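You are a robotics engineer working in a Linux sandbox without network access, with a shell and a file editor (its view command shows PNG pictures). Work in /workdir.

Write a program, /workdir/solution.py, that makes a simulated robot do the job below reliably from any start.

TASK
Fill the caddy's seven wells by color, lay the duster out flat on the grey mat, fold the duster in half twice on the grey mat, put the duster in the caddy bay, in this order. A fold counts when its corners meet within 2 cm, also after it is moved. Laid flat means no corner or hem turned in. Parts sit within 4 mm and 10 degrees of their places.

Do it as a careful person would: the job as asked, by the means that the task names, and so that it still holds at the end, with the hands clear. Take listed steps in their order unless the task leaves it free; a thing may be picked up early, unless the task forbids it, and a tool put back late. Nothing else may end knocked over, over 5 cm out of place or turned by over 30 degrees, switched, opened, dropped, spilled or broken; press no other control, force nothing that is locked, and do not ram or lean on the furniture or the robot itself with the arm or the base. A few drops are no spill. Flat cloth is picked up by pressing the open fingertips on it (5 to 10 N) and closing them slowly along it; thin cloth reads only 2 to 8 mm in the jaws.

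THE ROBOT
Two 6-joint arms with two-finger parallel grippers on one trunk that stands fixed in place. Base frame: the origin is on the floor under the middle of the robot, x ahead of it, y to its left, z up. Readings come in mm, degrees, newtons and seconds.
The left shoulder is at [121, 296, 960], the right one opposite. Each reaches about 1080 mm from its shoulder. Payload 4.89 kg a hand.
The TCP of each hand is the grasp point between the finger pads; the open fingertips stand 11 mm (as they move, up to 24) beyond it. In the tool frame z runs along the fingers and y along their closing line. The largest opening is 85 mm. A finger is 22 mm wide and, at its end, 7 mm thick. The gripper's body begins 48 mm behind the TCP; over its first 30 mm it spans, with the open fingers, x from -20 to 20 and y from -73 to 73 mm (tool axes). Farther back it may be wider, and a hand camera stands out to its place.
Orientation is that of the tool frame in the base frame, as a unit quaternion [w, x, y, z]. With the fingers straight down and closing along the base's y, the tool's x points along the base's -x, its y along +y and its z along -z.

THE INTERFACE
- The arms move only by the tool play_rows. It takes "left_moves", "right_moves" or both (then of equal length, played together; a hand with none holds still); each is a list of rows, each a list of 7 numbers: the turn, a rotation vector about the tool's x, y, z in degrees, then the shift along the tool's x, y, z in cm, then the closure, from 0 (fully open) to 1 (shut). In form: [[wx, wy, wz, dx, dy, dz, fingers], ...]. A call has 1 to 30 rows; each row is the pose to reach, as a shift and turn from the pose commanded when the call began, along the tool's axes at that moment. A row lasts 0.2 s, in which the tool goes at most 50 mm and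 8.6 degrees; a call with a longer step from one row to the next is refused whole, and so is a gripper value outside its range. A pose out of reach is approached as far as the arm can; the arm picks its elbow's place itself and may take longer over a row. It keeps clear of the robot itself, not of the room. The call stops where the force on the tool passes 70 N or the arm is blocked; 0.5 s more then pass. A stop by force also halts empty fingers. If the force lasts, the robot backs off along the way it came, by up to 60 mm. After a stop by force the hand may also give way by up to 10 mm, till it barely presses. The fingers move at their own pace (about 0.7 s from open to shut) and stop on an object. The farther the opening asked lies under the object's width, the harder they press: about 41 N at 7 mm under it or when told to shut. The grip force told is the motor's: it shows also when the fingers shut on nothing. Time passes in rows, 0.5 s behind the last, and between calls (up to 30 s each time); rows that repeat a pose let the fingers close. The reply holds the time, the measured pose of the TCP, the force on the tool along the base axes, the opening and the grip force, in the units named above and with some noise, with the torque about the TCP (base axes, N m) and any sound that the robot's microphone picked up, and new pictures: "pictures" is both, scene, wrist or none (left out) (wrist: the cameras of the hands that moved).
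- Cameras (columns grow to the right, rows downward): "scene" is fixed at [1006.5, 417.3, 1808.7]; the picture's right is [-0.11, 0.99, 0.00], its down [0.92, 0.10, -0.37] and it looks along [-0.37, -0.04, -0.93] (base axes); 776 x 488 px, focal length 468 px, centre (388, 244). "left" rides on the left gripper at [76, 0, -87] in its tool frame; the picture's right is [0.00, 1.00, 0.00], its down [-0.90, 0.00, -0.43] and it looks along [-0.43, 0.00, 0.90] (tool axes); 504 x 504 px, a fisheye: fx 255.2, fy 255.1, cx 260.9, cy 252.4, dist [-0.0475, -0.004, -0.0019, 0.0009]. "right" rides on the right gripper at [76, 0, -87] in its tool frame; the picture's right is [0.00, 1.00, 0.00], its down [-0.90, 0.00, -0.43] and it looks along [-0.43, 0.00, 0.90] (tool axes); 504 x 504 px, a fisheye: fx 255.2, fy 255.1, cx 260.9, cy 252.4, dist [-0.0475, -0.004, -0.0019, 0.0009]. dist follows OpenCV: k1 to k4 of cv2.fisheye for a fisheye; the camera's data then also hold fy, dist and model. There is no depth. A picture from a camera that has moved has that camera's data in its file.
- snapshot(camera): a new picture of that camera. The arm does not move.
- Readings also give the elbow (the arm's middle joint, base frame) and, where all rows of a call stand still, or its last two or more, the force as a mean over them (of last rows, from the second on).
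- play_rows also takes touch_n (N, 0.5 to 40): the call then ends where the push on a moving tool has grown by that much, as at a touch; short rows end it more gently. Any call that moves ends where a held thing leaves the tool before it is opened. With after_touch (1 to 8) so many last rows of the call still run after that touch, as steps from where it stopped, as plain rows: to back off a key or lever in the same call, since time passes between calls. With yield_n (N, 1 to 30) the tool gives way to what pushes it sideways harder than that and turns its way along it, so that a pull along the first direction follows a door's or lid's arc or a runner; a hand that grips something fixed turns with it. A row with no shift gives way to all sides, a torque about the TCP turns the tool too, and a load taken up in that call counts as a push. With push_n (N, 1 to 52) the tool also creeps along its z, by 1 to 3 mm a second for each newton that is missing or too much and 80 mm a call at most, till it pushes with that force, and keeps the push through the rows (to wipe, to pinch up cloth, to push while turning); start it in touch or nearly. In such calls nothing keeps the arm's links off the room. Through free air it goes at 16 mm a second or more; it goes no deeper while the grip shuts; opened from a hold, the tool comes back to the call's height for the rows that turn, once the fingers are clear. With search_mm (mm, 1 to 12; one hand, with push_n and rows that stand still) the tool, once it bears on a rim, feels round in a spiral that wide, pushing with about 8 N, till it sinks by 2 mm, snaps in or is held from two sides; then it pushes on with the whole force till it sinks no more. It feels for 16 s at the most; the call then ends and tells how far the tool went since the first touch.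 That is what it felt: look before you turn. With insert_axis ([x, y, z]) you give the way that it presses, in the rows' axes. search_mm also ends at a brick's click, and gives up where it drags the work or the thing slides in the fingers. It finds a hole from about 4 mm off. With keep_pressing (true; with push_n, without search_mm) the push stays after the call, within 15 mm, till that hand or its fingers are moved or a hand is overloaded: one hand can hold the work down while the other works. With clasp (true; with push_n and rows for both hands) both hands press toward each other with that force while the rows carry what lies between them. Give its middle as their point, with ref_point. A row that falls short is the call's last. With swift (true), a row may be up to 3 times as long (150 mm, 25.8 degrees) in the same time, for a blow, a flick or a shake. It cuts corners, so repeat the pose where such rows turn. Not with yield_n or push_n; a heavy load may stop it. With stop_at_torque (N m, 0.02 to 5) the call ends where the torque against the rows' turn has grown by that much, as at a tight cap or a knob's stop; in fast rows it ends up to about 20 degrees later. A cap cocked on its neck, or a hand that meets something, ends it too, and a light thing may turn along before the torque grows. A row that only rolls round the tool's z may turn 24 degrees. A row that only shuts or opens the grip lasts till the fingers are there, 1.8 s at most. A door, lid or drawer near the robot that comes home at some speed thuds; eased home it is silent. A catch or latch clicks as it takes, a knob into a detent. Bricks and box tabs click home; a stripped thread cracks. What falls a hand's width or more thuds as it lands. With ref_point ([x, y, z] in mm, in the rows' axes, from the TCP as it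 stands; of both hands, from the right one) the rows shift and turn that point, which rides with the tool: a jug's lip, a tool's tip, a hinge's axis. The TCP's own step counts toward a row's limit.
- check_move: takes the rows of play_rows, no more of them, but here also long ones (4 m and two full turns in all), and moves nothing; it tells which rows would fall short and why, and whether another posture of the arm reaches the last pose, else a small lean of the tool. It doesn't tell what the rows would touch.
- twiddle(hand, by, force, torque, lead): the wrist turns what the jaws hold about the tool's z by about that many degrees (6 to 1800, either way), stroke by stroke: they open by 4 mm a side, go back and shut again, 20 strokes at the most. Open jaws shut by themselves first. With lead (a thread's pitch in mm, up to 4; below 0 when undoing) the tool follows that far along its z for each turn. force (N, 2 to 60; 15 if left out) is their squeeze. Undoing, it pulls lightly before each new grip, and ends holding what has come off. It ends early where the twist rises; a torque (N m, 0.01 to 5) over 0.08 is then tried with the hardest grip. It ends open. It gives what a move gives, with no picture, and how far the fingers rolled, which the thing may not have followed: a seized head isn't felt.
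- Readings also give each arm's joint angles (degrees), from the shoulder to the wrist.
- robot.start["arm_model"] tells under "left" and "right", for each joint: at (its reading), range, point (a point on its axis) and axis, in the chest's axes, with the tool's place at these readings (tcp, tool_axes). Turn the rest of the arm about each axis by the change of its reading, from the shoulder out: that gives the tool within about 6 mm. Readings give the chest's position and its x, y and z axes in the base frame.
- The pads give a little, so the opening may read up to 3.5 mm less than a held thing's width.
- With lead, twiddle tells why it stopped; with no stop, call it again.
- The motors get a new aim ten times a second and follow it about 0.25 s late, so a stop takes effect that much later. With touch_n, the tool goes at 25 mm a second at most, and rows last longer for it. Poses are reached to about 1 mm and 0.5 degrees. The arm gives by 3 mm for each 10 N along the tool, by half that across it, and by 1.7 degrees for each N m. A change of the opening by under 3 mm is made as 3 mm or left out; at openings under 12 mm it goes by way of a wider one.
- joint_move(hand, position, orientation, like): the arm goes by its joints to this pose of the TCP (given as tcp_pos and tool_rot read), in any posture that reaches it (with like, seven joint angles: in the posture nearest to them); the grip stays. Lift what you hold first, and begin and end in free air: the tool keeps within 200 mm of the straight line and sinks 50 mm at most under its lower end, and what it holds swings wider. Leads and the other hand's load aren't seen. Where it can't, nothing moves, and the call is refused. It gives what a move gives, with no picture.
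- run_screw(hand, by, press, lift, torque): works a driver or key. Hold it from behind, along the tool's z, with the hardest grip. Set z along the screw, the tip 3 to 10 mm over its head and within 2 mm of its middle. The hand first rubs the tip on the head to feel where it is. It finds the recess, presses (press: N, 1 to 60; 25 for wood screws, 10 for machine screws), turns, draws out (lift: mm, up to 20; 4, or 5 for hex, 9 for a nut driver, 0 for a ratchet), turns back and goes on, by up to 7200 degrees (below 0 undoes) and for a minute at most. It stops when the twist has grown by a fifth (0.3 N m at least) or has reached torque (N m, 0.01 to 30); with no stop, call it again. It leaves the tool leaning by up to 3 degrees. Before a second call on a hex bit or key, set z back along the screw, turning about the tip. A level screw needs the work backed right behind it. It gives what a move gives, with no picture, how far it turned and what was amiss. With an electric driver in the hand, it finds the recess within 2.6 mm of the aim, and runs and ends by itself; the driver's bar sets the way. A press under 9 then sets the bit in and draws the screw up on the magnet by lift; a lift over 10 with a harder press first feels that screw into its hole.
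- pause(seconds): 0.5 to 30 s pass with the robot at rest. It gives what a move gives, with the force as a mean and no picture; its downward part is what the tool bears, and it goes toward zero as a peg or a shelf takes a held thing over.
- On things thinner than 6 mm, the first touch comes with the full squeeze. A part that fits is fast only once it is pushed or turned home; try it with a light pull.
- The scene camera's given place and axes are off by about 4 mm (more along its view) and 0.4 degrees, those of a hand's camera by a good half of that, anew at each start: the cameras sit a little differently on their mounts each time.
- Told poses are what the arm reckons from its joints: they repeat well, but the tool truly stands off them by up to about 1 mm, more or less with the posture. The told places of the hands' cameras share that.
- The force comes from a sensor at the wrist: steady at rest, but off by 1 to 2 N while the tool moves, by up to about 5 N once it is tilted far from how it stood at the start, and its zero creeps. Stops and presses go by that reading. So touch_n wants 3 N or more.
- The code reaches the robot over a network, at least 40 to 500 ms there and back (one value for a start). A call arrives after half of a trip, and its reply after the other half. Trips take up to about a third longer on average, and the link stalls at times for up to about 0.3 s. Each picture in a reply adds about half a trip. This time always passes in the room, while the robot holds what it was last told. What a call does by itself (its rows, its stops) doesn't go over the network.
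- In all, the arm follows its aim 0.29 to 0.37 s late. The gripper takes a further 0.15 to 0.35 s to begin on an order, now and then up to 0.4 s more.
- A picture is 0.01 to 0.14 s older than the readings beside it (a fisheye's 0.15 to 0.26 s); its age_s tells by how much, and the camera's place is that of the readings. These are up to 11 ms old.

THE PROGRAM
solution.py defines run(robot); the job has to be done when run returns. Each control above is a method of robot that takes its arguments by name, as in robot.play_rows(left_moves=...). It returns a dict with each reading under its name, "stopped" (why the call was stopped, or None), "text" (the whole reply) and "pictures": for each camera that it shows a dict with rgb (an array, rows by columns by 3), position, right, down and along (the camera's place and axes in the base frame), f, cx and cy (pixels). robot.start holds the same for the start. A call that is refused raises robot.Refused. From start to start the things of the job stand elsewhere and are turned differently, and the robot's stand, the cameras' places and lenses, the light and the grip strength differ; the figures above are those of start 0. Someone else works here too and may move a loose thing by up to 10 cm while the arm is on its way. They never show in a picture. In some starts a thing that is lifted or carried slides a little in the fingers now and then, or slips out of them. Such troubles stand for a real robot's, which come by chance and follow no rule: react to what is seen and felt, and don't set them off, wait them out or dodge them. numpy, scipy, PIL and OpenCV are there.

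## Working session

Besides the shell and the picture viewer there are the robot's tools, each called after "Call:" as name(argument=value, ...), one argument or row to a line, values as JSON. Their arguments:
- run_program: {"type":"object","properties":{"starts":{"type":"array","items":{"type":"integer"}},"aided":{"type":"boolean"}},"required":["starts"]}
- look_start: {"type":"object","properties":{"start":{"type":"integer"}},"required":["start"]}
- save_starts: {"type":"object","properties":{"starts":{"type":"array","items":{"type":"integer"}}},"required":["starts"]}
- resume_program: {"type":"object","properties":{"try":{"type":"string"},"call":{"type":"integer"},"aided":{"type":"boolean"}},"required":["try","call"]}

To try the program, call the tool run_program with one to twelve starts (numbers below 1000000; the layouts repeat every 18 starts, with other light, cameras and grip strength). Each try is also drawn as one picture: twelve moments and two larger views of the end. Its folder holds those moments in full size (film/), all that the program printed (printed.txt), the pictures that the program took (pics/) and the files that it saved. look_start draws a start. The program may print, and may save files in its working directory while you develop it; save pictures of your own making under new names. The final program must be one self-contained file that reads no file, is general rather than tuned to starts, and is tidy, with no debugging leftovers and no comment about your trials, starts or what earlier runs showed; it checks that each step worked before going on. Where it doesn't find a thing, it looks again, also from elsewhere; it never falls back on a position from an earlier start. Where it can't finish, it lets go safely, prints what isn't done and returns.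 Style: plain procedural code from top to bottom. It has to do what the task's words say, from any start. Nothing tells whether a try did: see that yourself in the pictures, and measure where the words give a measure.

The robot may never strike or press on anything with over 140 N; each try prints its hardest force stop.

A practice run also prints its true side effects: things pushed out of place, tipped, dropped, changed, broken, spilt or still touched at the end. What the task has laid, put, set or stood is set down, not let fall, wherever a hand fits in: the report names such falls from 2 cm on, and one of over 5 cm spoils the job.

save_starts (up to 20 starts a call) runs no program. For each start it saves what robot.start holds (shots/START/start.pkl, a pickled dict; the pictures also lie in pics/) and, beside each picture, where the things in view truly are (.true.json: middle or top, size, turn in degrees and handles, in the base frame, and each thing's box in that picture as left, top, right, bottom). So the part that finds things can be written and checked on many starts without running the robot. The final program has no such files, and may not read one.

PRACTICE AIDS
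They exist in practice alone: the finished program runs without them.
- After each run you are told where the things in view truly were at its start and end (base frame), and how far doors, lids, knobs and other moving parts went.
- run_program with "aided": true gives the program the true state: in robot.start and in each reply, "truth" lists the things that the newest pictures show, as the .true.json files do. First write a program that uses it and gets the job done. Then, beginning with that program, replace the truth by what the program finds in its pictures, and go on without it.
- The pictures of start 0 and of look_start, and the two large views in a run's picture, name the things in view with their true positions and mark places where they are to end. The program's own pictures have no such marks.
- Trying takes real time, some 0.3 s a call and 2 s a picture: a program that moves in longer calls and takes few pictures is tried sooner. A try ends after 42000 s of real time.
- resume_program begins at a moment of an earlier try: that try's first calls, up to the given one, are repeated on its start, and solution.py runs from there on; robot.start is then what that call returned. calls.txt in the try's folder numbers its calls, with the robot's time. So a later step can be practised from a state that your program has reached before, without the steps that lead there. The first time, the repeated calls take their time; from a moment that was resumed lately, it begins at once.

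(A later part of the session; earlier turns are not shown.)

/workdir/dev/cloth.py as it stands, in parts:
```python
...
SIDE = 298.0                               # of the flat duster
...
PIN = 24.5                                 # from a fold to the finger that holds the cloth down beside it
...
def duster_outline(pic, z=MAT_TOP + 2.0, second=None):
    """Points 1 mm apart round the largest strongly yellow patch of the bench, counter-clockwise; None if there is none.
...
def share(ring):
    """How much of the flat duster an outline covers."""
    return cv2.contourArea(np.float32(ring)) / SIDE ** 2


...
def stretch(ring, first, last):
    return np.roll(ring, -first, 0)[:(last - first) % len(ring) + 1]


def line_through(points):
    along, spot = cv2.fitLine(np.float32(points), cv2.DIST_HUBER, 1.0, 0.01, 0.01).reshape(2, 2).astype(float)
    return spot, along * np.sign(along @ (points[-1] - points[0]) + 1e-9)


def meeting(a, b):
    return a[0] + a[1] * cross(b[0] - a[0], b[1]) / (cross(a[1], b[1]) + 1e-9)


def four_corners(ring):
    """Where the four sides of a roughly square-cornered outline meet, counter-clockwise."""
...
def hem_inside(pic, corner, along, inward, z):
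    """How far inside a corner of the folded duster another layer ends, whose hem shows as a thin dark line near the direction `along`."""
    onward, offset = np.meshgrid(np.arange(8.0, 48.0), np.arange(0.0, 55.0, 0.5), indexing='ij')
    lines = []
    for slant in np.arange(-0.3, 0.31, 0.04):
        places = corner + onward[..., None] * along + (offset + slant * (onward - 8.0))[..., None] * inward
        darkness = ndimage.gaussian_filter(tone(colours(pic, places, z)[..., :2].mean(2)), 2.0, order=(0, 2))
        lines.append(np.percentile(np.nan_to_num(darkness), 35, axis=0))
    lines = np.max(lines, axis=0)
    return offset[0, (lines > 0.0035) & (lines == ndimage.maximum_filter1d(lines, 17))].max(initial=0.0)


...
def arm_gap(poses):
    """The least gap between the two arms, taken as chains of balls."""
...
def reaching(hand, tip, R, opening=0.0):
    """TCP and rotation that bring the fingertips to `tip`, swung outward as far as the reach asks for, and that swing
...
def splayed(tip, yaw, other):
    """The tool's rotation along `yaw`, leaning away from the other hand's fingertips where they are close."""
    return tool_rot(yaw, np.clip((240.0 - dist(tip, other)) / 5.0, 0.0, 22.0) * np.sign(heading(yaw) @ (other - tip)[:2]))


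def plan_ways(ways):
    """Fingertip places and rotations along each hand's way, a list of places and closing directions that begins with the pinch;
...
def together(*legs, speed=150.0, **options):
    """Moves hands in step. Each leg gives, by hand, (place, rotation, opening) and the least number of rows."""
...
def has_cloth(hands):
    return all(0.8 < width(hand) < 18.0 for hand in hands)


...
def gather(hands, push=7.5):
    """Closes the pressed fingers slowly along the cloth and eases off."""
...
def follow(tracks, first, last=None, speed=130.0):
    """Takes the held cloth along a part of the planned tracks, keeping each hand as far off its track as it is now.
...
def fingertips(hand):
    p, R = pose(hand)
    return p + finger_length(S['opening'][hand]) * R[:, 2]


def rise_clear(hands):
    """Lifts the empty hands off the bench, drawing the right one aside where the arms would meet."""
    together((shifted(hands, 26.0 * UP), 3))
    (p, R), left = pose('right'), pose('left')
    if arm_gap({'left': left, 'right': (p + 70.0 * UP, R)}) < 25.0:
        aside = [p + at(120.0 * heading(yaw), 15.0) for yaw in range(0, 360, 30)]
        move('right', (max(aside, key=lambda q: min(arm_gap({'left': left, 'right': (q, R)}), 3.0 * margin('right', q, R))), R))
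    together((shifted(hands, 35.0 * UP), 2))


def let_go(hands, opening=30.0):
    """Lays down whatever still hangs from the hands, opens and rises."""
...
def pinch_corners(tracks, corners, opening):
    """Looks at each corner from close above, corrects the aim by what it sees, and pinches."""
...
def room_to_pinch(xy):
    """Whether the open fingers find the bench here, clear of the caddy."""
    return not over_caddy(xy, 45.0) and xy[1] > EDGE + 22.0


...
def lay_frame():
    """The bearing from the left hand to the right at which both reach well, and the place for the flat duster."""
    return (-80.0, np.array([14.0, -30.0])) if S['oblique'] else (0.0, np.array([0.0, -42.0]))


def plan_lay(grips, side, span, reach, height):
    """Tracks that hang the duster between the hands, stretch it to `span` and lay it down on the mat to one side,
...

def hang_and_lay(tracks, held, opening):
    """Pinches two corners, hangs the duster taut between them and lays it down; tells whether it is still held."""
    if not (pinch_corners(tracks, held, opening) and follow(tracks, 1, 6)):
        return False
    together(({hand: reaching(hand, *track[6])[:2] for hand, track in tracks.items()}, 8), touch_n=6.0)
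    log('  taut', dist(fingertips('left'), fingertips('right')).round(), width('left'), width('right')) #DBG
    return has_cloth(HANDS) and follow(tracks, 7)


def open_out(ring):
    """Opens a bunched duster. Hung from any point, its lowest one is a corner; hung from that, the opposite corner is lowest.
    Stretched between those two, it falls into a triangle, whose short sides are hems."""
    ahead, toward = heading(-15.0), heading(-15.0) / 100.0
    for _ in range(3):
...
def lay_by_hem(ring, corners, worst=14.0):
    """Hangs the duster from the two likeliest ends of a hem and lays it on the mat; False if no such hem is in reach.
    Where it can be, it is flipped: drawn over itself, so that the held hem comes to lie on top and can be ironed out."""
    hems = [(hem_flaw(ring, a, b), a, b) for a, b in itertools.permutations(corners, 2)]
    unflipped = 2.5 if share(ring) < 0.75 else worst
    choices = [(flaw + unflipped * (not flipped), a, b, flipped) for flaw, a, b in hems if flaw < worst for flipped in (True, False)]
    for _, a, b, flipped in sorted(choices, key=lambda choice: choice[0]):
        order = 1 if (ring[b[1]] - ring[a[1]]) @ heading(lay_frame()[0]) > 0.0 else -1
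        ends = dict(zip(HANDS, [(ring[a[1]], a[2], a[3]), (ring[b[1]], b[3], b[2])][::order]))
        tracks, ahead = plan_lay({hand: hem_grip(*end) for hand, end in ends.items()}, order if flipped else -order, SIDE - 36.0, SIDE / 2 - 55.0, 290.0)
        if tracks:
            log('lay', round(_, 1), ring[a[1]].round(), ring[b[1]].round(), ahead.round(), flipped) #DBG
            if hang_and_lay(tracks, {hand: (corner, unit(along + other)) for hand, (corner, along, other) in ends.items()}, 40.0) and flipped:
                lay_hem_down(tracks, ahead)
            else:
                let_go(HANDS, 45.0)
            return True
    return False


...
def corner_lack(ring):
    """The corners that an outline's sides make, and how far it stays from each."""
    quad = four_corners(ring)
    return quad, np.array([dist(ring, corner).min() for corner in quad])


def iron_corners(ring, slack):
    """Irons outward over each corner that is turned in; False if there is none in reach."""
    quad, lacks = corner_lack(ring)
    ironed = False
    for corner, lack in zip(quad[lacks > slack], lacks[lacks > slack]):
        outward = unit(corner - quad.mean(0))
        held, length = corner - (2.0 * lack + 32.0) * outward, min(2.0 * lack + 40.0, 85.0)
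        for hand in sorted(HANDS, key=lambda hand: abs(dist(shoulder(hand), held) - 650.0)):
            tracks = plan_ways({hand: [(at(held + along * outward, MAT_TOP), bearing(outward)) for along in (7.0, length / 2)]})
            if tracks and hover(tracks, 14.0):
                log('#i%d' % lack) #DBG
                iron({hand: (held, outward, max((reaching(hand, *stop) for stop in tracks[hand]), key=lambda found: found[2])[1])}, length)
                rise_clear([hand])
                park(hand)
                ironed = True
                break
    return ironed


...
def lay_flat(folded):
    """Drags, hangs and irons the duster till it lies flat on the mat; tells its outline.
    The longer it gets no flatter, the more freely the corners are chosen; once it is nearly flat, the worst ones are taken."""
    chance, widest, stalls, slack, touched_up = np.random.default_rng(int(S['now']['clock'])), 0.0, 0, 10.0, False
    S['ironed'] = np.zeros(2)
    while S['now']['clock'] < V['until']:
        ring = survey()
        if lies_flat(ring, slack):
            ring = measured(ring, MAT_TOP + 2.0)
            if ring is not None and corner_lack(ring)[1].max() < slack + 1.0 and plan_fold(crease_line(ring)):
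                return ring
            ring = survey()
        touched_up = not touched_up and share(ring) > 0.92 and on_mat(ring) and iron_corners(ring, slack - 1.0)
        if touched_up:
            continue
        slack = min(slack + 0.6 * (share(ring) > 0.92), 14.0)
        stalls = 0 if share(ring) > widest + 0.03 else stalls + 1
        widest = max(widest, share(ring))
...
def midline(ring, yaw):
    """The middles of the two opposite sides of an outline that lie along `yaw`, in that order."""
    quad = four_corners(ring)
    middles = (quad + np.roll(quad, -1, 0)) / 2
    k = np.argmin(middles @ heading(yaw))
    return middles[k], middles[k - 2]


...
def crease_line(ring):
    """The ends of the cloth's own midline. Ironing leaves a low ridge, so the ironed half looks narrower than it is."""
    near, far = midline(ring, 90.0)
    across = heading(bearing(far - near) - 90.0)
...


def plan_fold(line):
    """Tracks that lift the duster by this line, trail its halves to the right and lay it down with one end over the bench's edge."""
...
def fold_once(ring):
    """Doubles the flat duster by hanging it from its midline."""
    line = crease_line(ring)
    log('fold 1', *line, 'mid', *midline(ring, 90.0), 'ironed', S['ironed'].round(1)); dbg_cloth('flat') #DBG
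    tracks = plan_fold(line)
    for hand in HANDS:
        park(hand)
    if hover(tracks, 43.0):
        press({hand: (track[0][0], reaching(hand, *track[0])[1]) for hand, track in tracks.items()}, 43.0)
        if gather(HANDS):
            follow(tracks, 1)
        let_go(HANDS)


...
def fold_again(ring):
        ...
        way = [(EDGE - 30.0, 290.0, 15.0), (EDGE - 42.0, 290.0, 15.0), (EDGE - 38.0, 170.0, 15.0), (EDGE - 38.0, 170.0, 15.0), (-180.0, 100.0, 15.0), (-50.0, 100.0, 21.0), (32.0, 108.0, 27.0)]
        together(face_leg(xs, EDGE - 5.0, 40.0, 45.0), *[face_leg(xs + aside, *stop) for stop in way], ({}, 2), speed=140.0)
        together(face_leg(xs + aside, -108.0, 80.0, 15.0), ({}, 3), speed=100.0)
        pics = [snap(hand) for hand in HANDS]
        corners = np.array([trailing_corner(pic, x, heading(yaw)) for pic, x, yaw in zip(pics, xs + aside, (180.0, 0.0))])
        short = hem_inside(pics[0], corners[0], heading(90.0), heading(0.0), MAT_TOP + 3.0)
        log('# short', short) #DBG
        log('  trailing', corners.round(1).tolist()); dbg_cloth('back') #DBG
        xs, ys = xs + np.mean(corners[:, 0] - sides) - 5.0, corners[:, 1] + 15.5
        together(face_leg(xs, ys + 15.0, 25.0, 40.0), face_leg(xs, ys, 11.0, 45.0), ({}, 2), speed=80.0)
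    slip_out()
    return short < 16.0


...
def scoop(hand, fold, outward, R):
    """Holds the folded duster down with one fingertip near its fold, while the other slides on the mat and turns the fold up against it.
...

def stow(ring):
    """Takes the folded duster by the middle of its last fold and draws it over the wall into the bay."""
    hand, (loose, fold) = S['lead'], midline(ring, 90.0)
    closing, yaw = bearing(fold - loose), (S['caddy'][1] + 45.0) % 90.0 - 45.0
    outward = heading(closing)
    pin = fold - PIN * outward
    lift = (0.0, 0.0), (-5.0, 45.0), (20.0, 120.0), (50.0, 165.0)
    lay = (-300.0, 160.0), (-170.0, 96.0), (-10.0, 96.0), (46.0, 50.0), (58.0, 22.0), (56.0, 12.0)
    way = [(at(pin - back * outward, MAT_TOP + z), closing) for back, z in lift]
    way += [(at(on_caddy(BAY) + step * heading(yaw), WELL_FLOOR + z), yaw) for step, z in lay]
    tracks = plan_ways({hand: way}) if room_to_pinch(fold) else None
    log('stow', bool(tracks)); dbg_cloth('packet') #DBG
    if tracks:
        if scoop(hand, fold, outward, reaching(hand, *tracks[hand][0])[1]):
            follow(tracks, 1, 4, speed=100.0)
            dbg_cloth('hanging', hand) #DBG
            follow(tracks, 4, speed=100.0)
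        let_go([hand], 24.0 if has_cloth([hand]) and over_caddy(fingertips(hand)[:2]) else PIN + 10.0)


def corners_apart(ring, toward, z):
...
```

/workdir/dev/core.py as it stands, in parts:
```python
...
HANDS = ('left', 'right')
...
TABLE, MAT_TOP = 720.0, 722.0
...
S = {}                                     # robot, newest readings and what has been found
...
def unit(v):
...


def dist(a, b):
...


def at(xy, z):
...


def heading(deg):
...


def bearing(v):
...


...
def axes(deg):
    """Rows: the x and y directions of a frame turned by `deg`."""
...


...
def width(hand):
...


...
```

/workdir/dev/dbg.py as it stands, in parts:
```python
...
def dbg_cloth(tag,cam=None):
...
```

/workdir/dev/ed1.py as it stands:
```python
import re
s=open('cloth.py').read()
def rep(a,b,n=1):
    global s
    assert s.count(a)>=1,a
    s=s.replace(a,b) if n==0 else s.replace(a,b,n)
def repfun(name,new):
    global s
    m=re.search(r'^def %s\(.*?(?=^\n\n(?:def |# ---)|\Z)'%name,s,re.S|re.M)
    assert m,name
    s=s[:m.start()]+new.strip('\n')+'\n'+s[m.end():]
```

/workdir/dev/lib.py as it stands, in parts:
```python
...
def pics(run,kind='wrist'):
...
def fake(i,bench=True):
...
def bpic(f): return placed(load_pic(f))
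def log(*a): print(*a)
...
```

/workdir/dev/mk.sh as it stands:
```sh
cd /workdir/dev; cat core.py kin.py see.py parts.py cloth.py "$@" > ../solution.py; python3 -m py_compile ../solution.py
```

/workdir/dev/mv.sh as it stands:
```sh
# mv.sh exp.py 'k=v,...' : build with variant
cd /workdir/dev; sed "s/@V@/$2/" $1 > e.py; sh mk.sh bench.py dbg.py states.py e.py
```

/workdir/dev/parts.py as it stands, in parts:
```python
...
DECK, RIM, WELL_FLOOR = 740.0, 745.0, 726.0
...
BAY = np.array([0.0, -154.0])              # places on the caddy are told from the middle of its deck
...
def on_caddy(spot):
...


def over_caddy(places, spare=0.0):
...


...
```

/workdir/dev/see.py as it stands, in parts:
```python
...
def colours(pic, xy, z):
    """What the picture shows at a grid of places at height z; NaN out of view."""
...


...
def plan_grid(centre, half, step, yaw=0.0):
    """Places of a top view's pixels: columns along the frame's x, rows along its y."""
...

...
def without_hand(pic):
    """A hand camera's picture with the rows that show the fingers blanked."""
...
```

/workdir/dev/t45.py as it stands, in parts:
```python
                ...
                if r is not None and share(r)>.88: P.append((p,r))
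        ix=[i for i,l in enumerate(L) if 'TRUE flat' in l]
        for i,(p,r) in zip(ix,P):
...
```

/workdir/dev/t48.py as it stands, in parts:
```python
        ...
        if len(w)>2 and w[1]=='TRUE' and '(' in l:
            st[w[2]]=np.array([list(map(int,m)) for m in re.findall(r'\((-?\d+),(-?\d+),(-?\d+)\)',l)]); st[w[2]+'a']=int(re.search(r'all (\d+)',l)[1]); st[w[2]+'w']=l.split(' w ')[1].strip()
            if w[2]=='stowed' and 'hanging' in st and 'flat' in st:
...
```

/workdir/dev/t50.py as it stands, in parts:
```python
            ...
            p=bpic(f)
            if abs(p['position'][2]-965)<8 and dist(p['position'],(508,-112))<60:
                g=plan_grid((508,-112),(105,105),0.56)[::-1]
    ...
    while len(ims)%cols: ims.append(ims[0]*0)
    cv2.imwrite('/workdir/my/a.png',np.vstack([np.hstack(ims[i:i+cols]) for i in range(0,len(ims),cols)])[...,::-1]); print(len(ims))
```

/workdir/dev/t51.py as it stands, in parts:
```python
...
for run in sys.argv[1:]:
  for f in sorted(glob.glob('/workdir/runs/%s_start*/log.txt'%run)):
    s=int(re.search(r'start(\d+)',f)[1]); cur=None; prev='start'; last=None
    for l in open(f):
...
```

```bash
cd /workdir/dev; cp cloth.py old_cloth_13.txt; cat > /tmp/e.py <<'EOF'
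exec(open('ed1.py').read())
repfun('stow','''def stow(ring):
    """Takes the folded duster by the middle of its last fold, swings it round on the mat and draws it over the wall into the bay.
    It never hangs free, which would let its layers part."""
    hand, (loose, fold) = S['lead'], midline(ring, 90.0)
    closing, yaw = bearing(fold - loose), (S['caddy'][1] + 45.0) % 90.0 - 45.0
    outward, pivot = heading(closing), loose + SIDE / 4 * heading(closing - 90.0)
    arm = axes(closing) @ (fold - PIN * outward - pivot)
    swing = zip(np.linspace(closing, yaw + 10.0, 7), np.linspace(0.0, 12.0, 7), [0.0] + [14.0] * 5 + [22.0])
    way = [(at(pivot + (arm + [onward, 0.0]) @ axes(angle), MAT_TOP + z), angle) for angle, onward, z in swing]
    lay = (-140.0, V['over']), (-10.0, V['over']), (46.0, 45.0), (58.0, 22.0), (56.0, 12.0)
    way += [(at(on_caddy(BAY) + step * heading(yaw), WELL_FLOOR + z), yaw) for step, z in lay]
    tracks = plan_ways({hand: way}) if room_to_pinch(fold) else None
    log('stow', bool(tracks)); dbg_cloth('packet') #DBG
    if tracks:
        if scoop(hand, fold, outward, reaching(hand, *tracks[hand][0])[1]):
            follow(tracks, 1, 7, speed=80.0)
            dbg_cloth('hanging', hand) #DBG
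            follow(tracks, 7, speed=80.0)
        let_go([hand], 24.0 if has_cloth([hand]) and over_caddy(fingertips(hand)[:2]) else PIN + 10.0)
''')
repfun('hang_and_lay','''def hang_and_lay(tracks, held, opening):
    """Pinches two corners, hangs the duster taut between them and lays it down; tells whether it is still held."""
    if not (pinch_corners(tracks, held, opening) and follow(tracks, 1, 6)):
        return False
    together(({hand: reaching(hand, *track[6])[:2] for hand, track in tracks.items()}, 8), touch_n=6.0)
    log('  taut', hands_apart().round(), width('left'), width('right')) #DBG
    for k in range(6, len(tracks['left'])):
        (left, _), (right, _) = stops = [tracks[hand][k] for hand in HANDS]
        tips = (left + right) / 2 + np.outer([-0.5, 0.5], hands_apart() * unit(right - left))
        for hand, (_, R), tip, other in zip(HANDS, stops, tips, tips[::-1]):
            tracks[hand][k] = tip, splayed(tip, bearing(R[:, 1]) - 90.0, other)
    return has_cloth(HANDS) and follow(tracks, 7)
''')
rep('''def rise_clear(''','''def hands_apart():
    return dist(fingertips('left'), fingertips('right'))


def rise_clear(''')
rep("40.0) and flipped:","40.0) and flipped and hands_apart() > 225.0:")
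rep("np.arange(0.0, 55.0, 0.5)","np.arange(0.0, 50.0, 0.5)")
rep("return offset[0, (lines > 0.0035) & (lines == ndimage.maximum_filter1d(lines, 17))]","return offset[0, (lines > 0.0035) & (lines == ndimage.maximum_filter1d(lines, 17)) & (offset[0] < 45.0)]")
open('cloth.py','w').write(s)
EOF
python3 /tmp/e.py
cat > /tmp/t.py <<'EOF'
from lib import *
V={'over':70.}
for i in (0,1,6,9):
    fake(i); S['oblique']=i==0; S['lead']='left' if i==0 else 'right'; S['caddy']=(np.array([508.,42.]),0.)
    x0=113 if i==0 else 36
    hand=S['lead']; loose,fold=np.array([x0,-195.]),np.array([x0,-45.])
    closing,yaw=90.,0.
    outward, pivot = heading(closing), loose + SIDE / 4 * heading(closing - 90.0)
    arm = axes(closing) @ (fold - PIN * outward - pivot)
    swing = zip(np.linspace(closing, yaw + 10.0, 7), np.linspace(0.0, 12.0, 7), [0.0] + [14.0] * 5 + [22.0])
    way = [(at(pivot + (arm + [onward, 0.0]) @ axes(angle), MAT_TOP + z), angle) for angle, onward, z in swing]
    lay = (-140.0, V['over']), (-10.0, V['over']), (46.0, 45.0), (58.0, 22.0), (56.0, 12.0)
    way += [(at(on_caddy(BAY) + step * heading(yaw), WELL_FLOOR + z), yaw) for step, z in lay]
    tr=plan_ways({hand:way})
    print(i,[(t.round().astype(int).tolist(),reaching(hand,t,R)[2]) for t,R in tr[hand]])
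    # gap for a short span
    for span in (100,150,200):
      for side in (1,-1):
        yw=lay_frame()[0]; g={'left':(np.array([60,-100])-span/2*heading(yw),yw+90),'right':(np.array([60,-100])+span/2*heading(yw),yw+90)}
        tracks,_=plan_lay(g,side,262.,94.,290.)
        if not tracks: print(span,side,None); continue
        gaps=[]
        for k in range(6,len(tracks['left'])):
            (left, _), (right, _) = stops = [tracks[hand][k] for hand in HANDS]
            tips = (left + right) / 2 + np.outer([-0.5, 0.5], span * unit(right - left))
            P={hand:reaching(hand,tip, splayed(tip, bearing(R[:, 1]) - 90.0, other)) for hand, (_, R), tip, other in zip(HANDS, stops, tips, tips[::-1])}
            gaps.append((round(arm_gap({h:p[:2] for h,p in P.items()})),[p[2] for p in P.values()]))
        print(span,side,gaps)
EOF
cp /tmp/t.py t52.py; python3 t52.py
```

```text
0 [([113, -69, 722], 0), ([144, -54, 736], 0), ([179, -46, 736], 0), ([215, -46, 736], 0), ([250, -56, 736], 0), ([282, -73, 736], 0), ([310, -98, 744], 0), ([368, -112, 796], 0), ([498, -112, 796], 0), ([554, -112, 771], 0), ([566, -112, 748], 3), ([564, -112, 738], 3)]
100 1 None
100 -1 [(62, [0, 12]), (60, [0, 9]), (54, [0, 6]), (60, [0, 9]), (60, [0, 9])]
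150 1 None
150 -1 [(99, [0, 12]), (86, [0, 6]), (80, [0, 3]), (72, [0, 6]), (64, [0, 6])]
200 1 None
200 -1 [(112, [0, 15]), (106, [0, 12]), (93, [0, 6]), (69, [0, 9]), (58, [0, 9])]
1 [([36, -69, 722], 0), ([67, -54, 736], 0), ([102, -46, 736], 0), ([138, -46, 736], 0), ([173, -56, 736], 0), ([205, -73, 736], 0), ([233, -98, 744], 0), ([368, -112, 796], 0), ([498, -112, 796], 0), ([554, -112, 771], 0), ([566, -112, 748], 6), ([564, -112, 738], 12)]
100 1 [(58, [0, 0]), (58, [0, 0]), (58, [0, 0]), (58, [0, 0]), (58, [0, 0])]
100 -1 [(62, [12, 15]), (59, [3, 6]), (58, [0, 0]), (58, [0, 0]), (58, [0, 0])]
150 1 [(105, [0, 0]), (105, [0, 0]), (105, [0, 0]), (105, [0, 0]), (105, [0, 0])]
150 -1 [(108, [12, 15]), (106, [3, 6]), (105, [0, 0]), (105, [0, 0]), (105, [0, 0])]
200 1 [(137, [0, 0]), (137, [0, 0]), (137, [0, 0]), (137, [0, 0]), (137, [0, 0])]
200 -1 [(150, [12, 15]), (145, [3, 6]), (137, [0, 0]), (137, [0, 0]), (137, [0, 0])]
6 [([36, -69, 722], 0), ([67, -54, 736], 0), ([102, -46, 736], 0), ([138, -46, 736], 0), ([173, -56, 736], 0), ([205, -73, 736], 0), ([233, -98, 744], 0), ([368, -112, 796], 0), ([498, -112, 796], 0), ([554, -112, 771], 0), ([566, -112, 748], 0), ([564, -112, 738], 0)]
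100 1 [(58, [0, 0]), (58, [0, 0]), (58, [0, 0]), (58, [0, 0]), (58, [0, 0])]
100 -1 [(62, [15, 12]), (59, [6, 3]), (58, [0, 0]), (58, [0, 0]), (58, [0, 0])]
150 1 [(105, [0, 0]), (105, [0, 0]), (105, [0, 0]), (105, [0, 0]), (105, [0, 0])]
150 -1 [(108, [15, 12]), (106, [6, 3]), (105, [0, 0]), (105, [0, 0]), (105, [0, 0])]
200 1 [(137, [0, 0]), (137, [0, 0]), (137, [0, 0]), (137, [0, 0]), (137, [0, 0])]
200 -1 [(150, [15, 12]), (145, [6, 3]), (137, [0, 0]), (137, [0, 0]), (137, [0, 0])]
9 [([36, -69, 722], 0), ([67, -54, 736], 0), ([102, -46, 736], 0), ([138, -46, 736], 0), ([173, -56, 736], 0), ([205, -73, 736], 0), ([233, -98, 744], 0), ([368, -112, 796], 0), ([498, -112, 796], 0), ([554, -112, 771], 0), ([566, -112, 748], 0), ([564, -112, 738], 0)]
100 1 [(41, [0, 0]), (41, [0, 0]), (41, [0, 0]), (41, [0, 0]), (41, [0, 0])]
100 -1 [(63, [24, 6]), (60, [15, 0]), (41, [0, 0]), (41, [0, 0]), (41, [0, 0])]
150 1 [(73, [0, 0]), (73, [0, 0]), (73, [0, 0]), (73, [0, 0]), (73, [0, 0])]
150 -1 [(100, [21, 6]), (87, [12, 0]), (73, [0, 0]), (73, [0, 0]), (73, [0, 0])]
200 1 [(79, [0, 0]), (79, [0, 0]), (79, [0, 0]), (79, [0, 0]), (79, [0, 0])]
200 -1 [(109, [24, 9]), (97, [15, 0]), (79, [0, 0]), (79, [0, 0]), (79, [0, 0])]
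```

```bash
cd /workdir/dev; ls -d ../runs/14* ../runs/15* | sed 's/_start.*//' | uniq -c | tr '\n' ' '; python3 t25b.py 146 147 148 149 150 151 152 153 155 | awk '{n=sqrt($7*$7+$8*$8); f=sqrt($10*$10+$11*$11); print $4, int(n), "near", $1, $7, $8; print $5, int(f), "far", $1, $10, $11}' | sort -n | awk '{b=($1<3)?"a<3":($1<4.5)?"b<4.5":($1<5.9)?"c<5.9":"d"; N[b]++; if($2>18){B[b]++; L[b]=L[b]" "$3":"$4"("$5","$6")"}} END{for(b in N) print b,N[b],B[b],L[b]}'
```

```text
      1 ../runs/140       1 ../runs/141       1 ../runs/142       1 ../runs/143       1 ../runs/144      12 ../runs/145       1 ../runs/146       1 ../runs/147       1 ../runs/148       1 ../runs/149       1 ../runs/150       1 ../runs/151      12 ../runs/152      12 ../runs/153      12 ../runs/154      12 ../runs/155 b<4.5 15 3  far:209D(-15,+13) far:208H(+20,-20) far:174H(+30,+8)
c<5.9 6  
d 3 2  far:186H(+25,+1) far:199H(+28,+11)
a<3 56 3  far:193D(+25,+3) near:194H(-21,-27) near:201H(-20,+6)
```

```bash
cd /workdir/dev; cat > t53.py <<'EOF'
# corners at the flat stage: crops from the close view with true offset
import sys,json
from lib import *
def C(l): return np.array([[int(v) for v in m] for m in re.findall(r'\((-?\d+),(-?\d+),(-?\d+)\)',l)],float)
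ims=[];rows=[]
for run in sys.argv[1:]:
  for f in sorted(glob.glob('/workdir/runs/%s_start*/log.txt'%run)):
    s=int(re.search(r'start(\d+)',f)[1]); d=f[:-8]; fake(s)
    flats=[C(l) for l in open(f) if 'TRUE flat' in l]
    if not flats: continue
    done=set()
    for pf in pics(d)[::-1]:
        j=json.load(open(pf[:-4]+'.json'))
        if abs(j['position'][2]-1100)>8: continue
        p=without_hand(bpic(pf)); ring=duster_outline(p,724.)
        if ring is None or share(ring)<0.88: continue
        quad,lack=corner_lack(ring)
        for n,c in enumerate(flats):
            D=dist(quad[:,None],c)
            if np.sort(D.min(1))[:2].max()<7 and D.min(1).max()<45 and n not in done:
                done.add(n)
                for k in range(4):
                    t=c[D[k].argmin()]; rows.append((D[k].min(),lack[k],t[2],run,s))
                    if D[k].min()>10 or lack[k]>7:
                        g=plan_grid(quad[k]+22*unit(quad.mean(0)-quad[k]),(37,37),0.5,bearing(quad[k-3]-quad[k]))[::-1]
                        im=np.nan_to_num(colours(p,g,724.)).astype(np.uint8)[:148,:148].copy()
                        cv2.putText(im,'%d d%d l%.0f z%d'%(s,D[k].min(),lack[k],t[2]),(2,12),0,0.42,(255,0,0),1); ims.append((D[k].min(),im))
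rows=np.array(sorted(rows),object)
for lo,hi in((0,5),(5,6),(6,7),(7,8),(8,9),(9,10),(10,12),(12,30)):
    m=(rows[:,1]>=lo)&(rows[:,1]<hi); print('lack',lo,hi,m.sum(),[int(x) for x in rows[m,0] if x>11])
ims=[i for _,i in sorted(ims,key=lambda a:-a[0])][:40]; cols=10
while len(ims)%cols: ims.append(ims[0]*0)
cv2.imwrite('/workdir/my/a.png',np.vstack([np.hstack(ims[i:i+cols]) for i in range(0,len(ims),cols)])[...,::-1])
EOF
python3 t53.py 145 152 153 154 155
```

```text
lack 0 5 158 [11, 11, 11, 12, 12, 13, 14, 14, 14, 15, 15, 15, 16, 22]
lack 5 6 23 [12, 13]
lack 6 7 11 [15, 15]
lack 7 8 10 [14]
lack 8 9 9 [14, 15, 15, 16, 16, 24]
lack 9 10 2 [11]
lack 10 12 3 [15]
lack 12 30 4 [18, 31]
```

View /workdir/my/a.png

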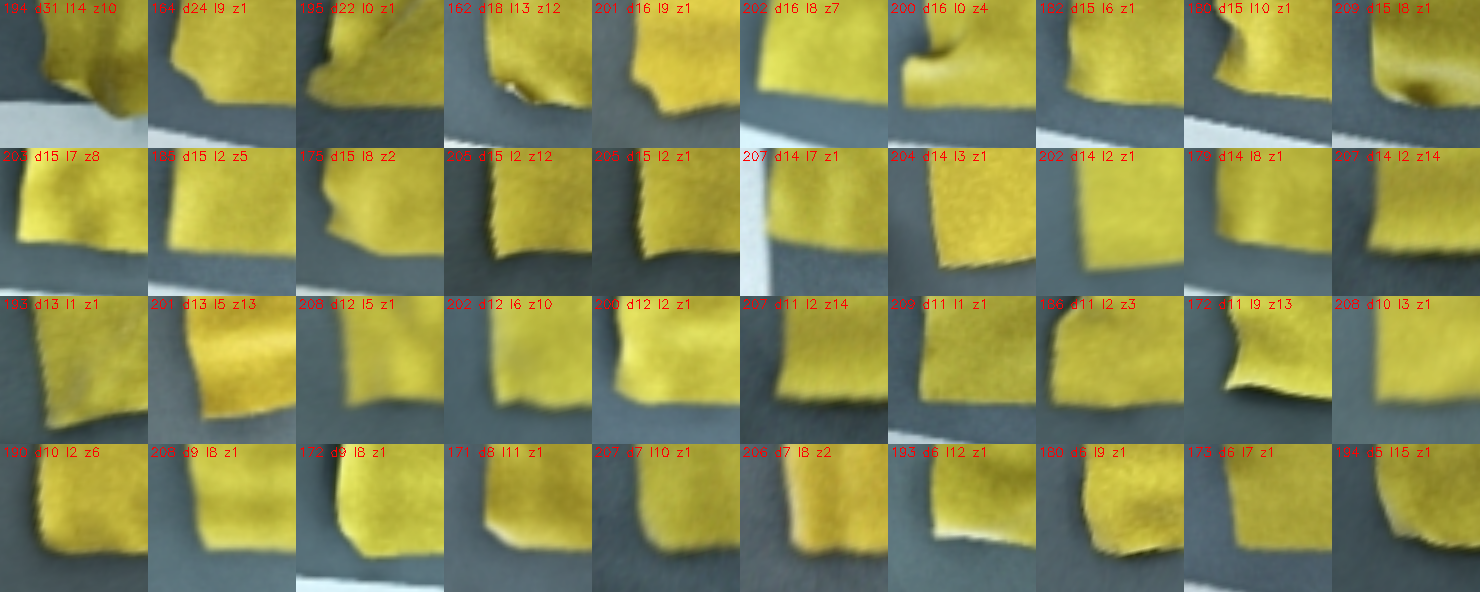

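```bash
cd /workdir/dev; cat > /tmp/e.py <<'EOF'
exec(open('ed1.py').read())
rep('''def iron_corners(''','''def bluntness(ring, corner):
    """How much of the outline's tip is missing near this corner, going by the hems right beside it."""
    k = dist(ring, corner).argmin()
    return dist(ring, meeting(line_through(stretch(ring, k - 40, k - 14)), line_through(stretch(ring, k + 14, k + 40)))).min()


def iron_corners(''')
open('cloth.py','w').write(s)
EOF
python3 /tmp/e.py; sed -e 's/quad,lack=corner_lack(ring)/quad,lack=corner_lack(ring); lack=[bluntness(ring,c) for c in quad]/' -e 's/ims.append((D\[k\].min(),im))/ims.append((lack[k],im))/' -e 's/lack\[k\]>7/lack[k]>3/' t53.py > t54.py; python3 t54.py 145 152 153 154 155
```

```text
lack 0 5 188 [11, 11, 11, 12, 12, 13, 13, 14, 14, 14, 14, 14, 15, 15, 15, 15, 15, 16, 16, 31]
lack 5 6 5 [12, 15]
lack 6 7 7 []
lack 7 8 8 [15, 15]
lack 8 9 4 [11, 18, 22]
lack 9 10 0 []
lack 10 12 4 []
lack 12 30 4 [16, 24]
```

View /workdir/my/a.png

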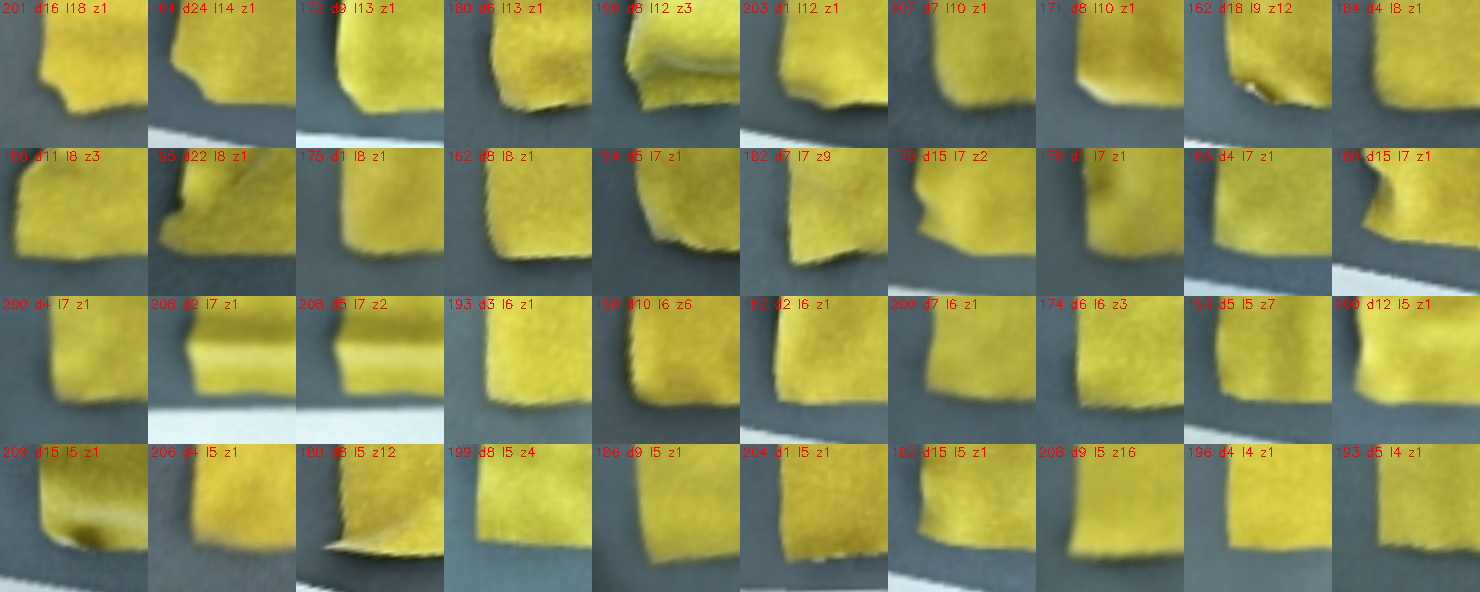

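```bash
cd /workdir/dev; cat > /tmp/e.py <<'EOF'
exec(open('ed1.py').read())
rep("if ring is not None and corner_lack(ring)[1].max() < slack + 1.0 and plan_fold(crease_line(ring)):","if ring is not None and corners_out(ring, slack + 1.0) and plan_fold(crease_line(ring)):")
rep('''def iron_corners(''','''def corners_out(ring, slack):
    log('#b%d' % max(bluntness(ring, c) for c in four_corners(ring))) #DBG
    return all(max(lack, bluntness(ring, corner)) < slack for corner, lack in zip(*corner_lack(ring)))


def iron_corners(''')
rep('''        if gather(HANDS):
            follow(tracks, 1)
        let_go(HANDS)''','''        if gather(HANDS) and max(map(width, HANDS)) < 5.9:
            follow(tracks, 1)
        let_go(HANDS)''')
rep('"""Doubles the flat duster by hanging it from its midline."""','"""Doubles the flat duster by hanging it from its midline. A thick pinch has taken more of one half and is let go."""')
rep("corners[:, 1] + 15.5","corners[:, 1] + 18.0")
open('cloth.py','w').write(s)
EOF
python3 /tmp/e.py; sh mv.sh job.py 'wells=0,until=420,forever=1,over=70.'
```

```text
(no output)
```

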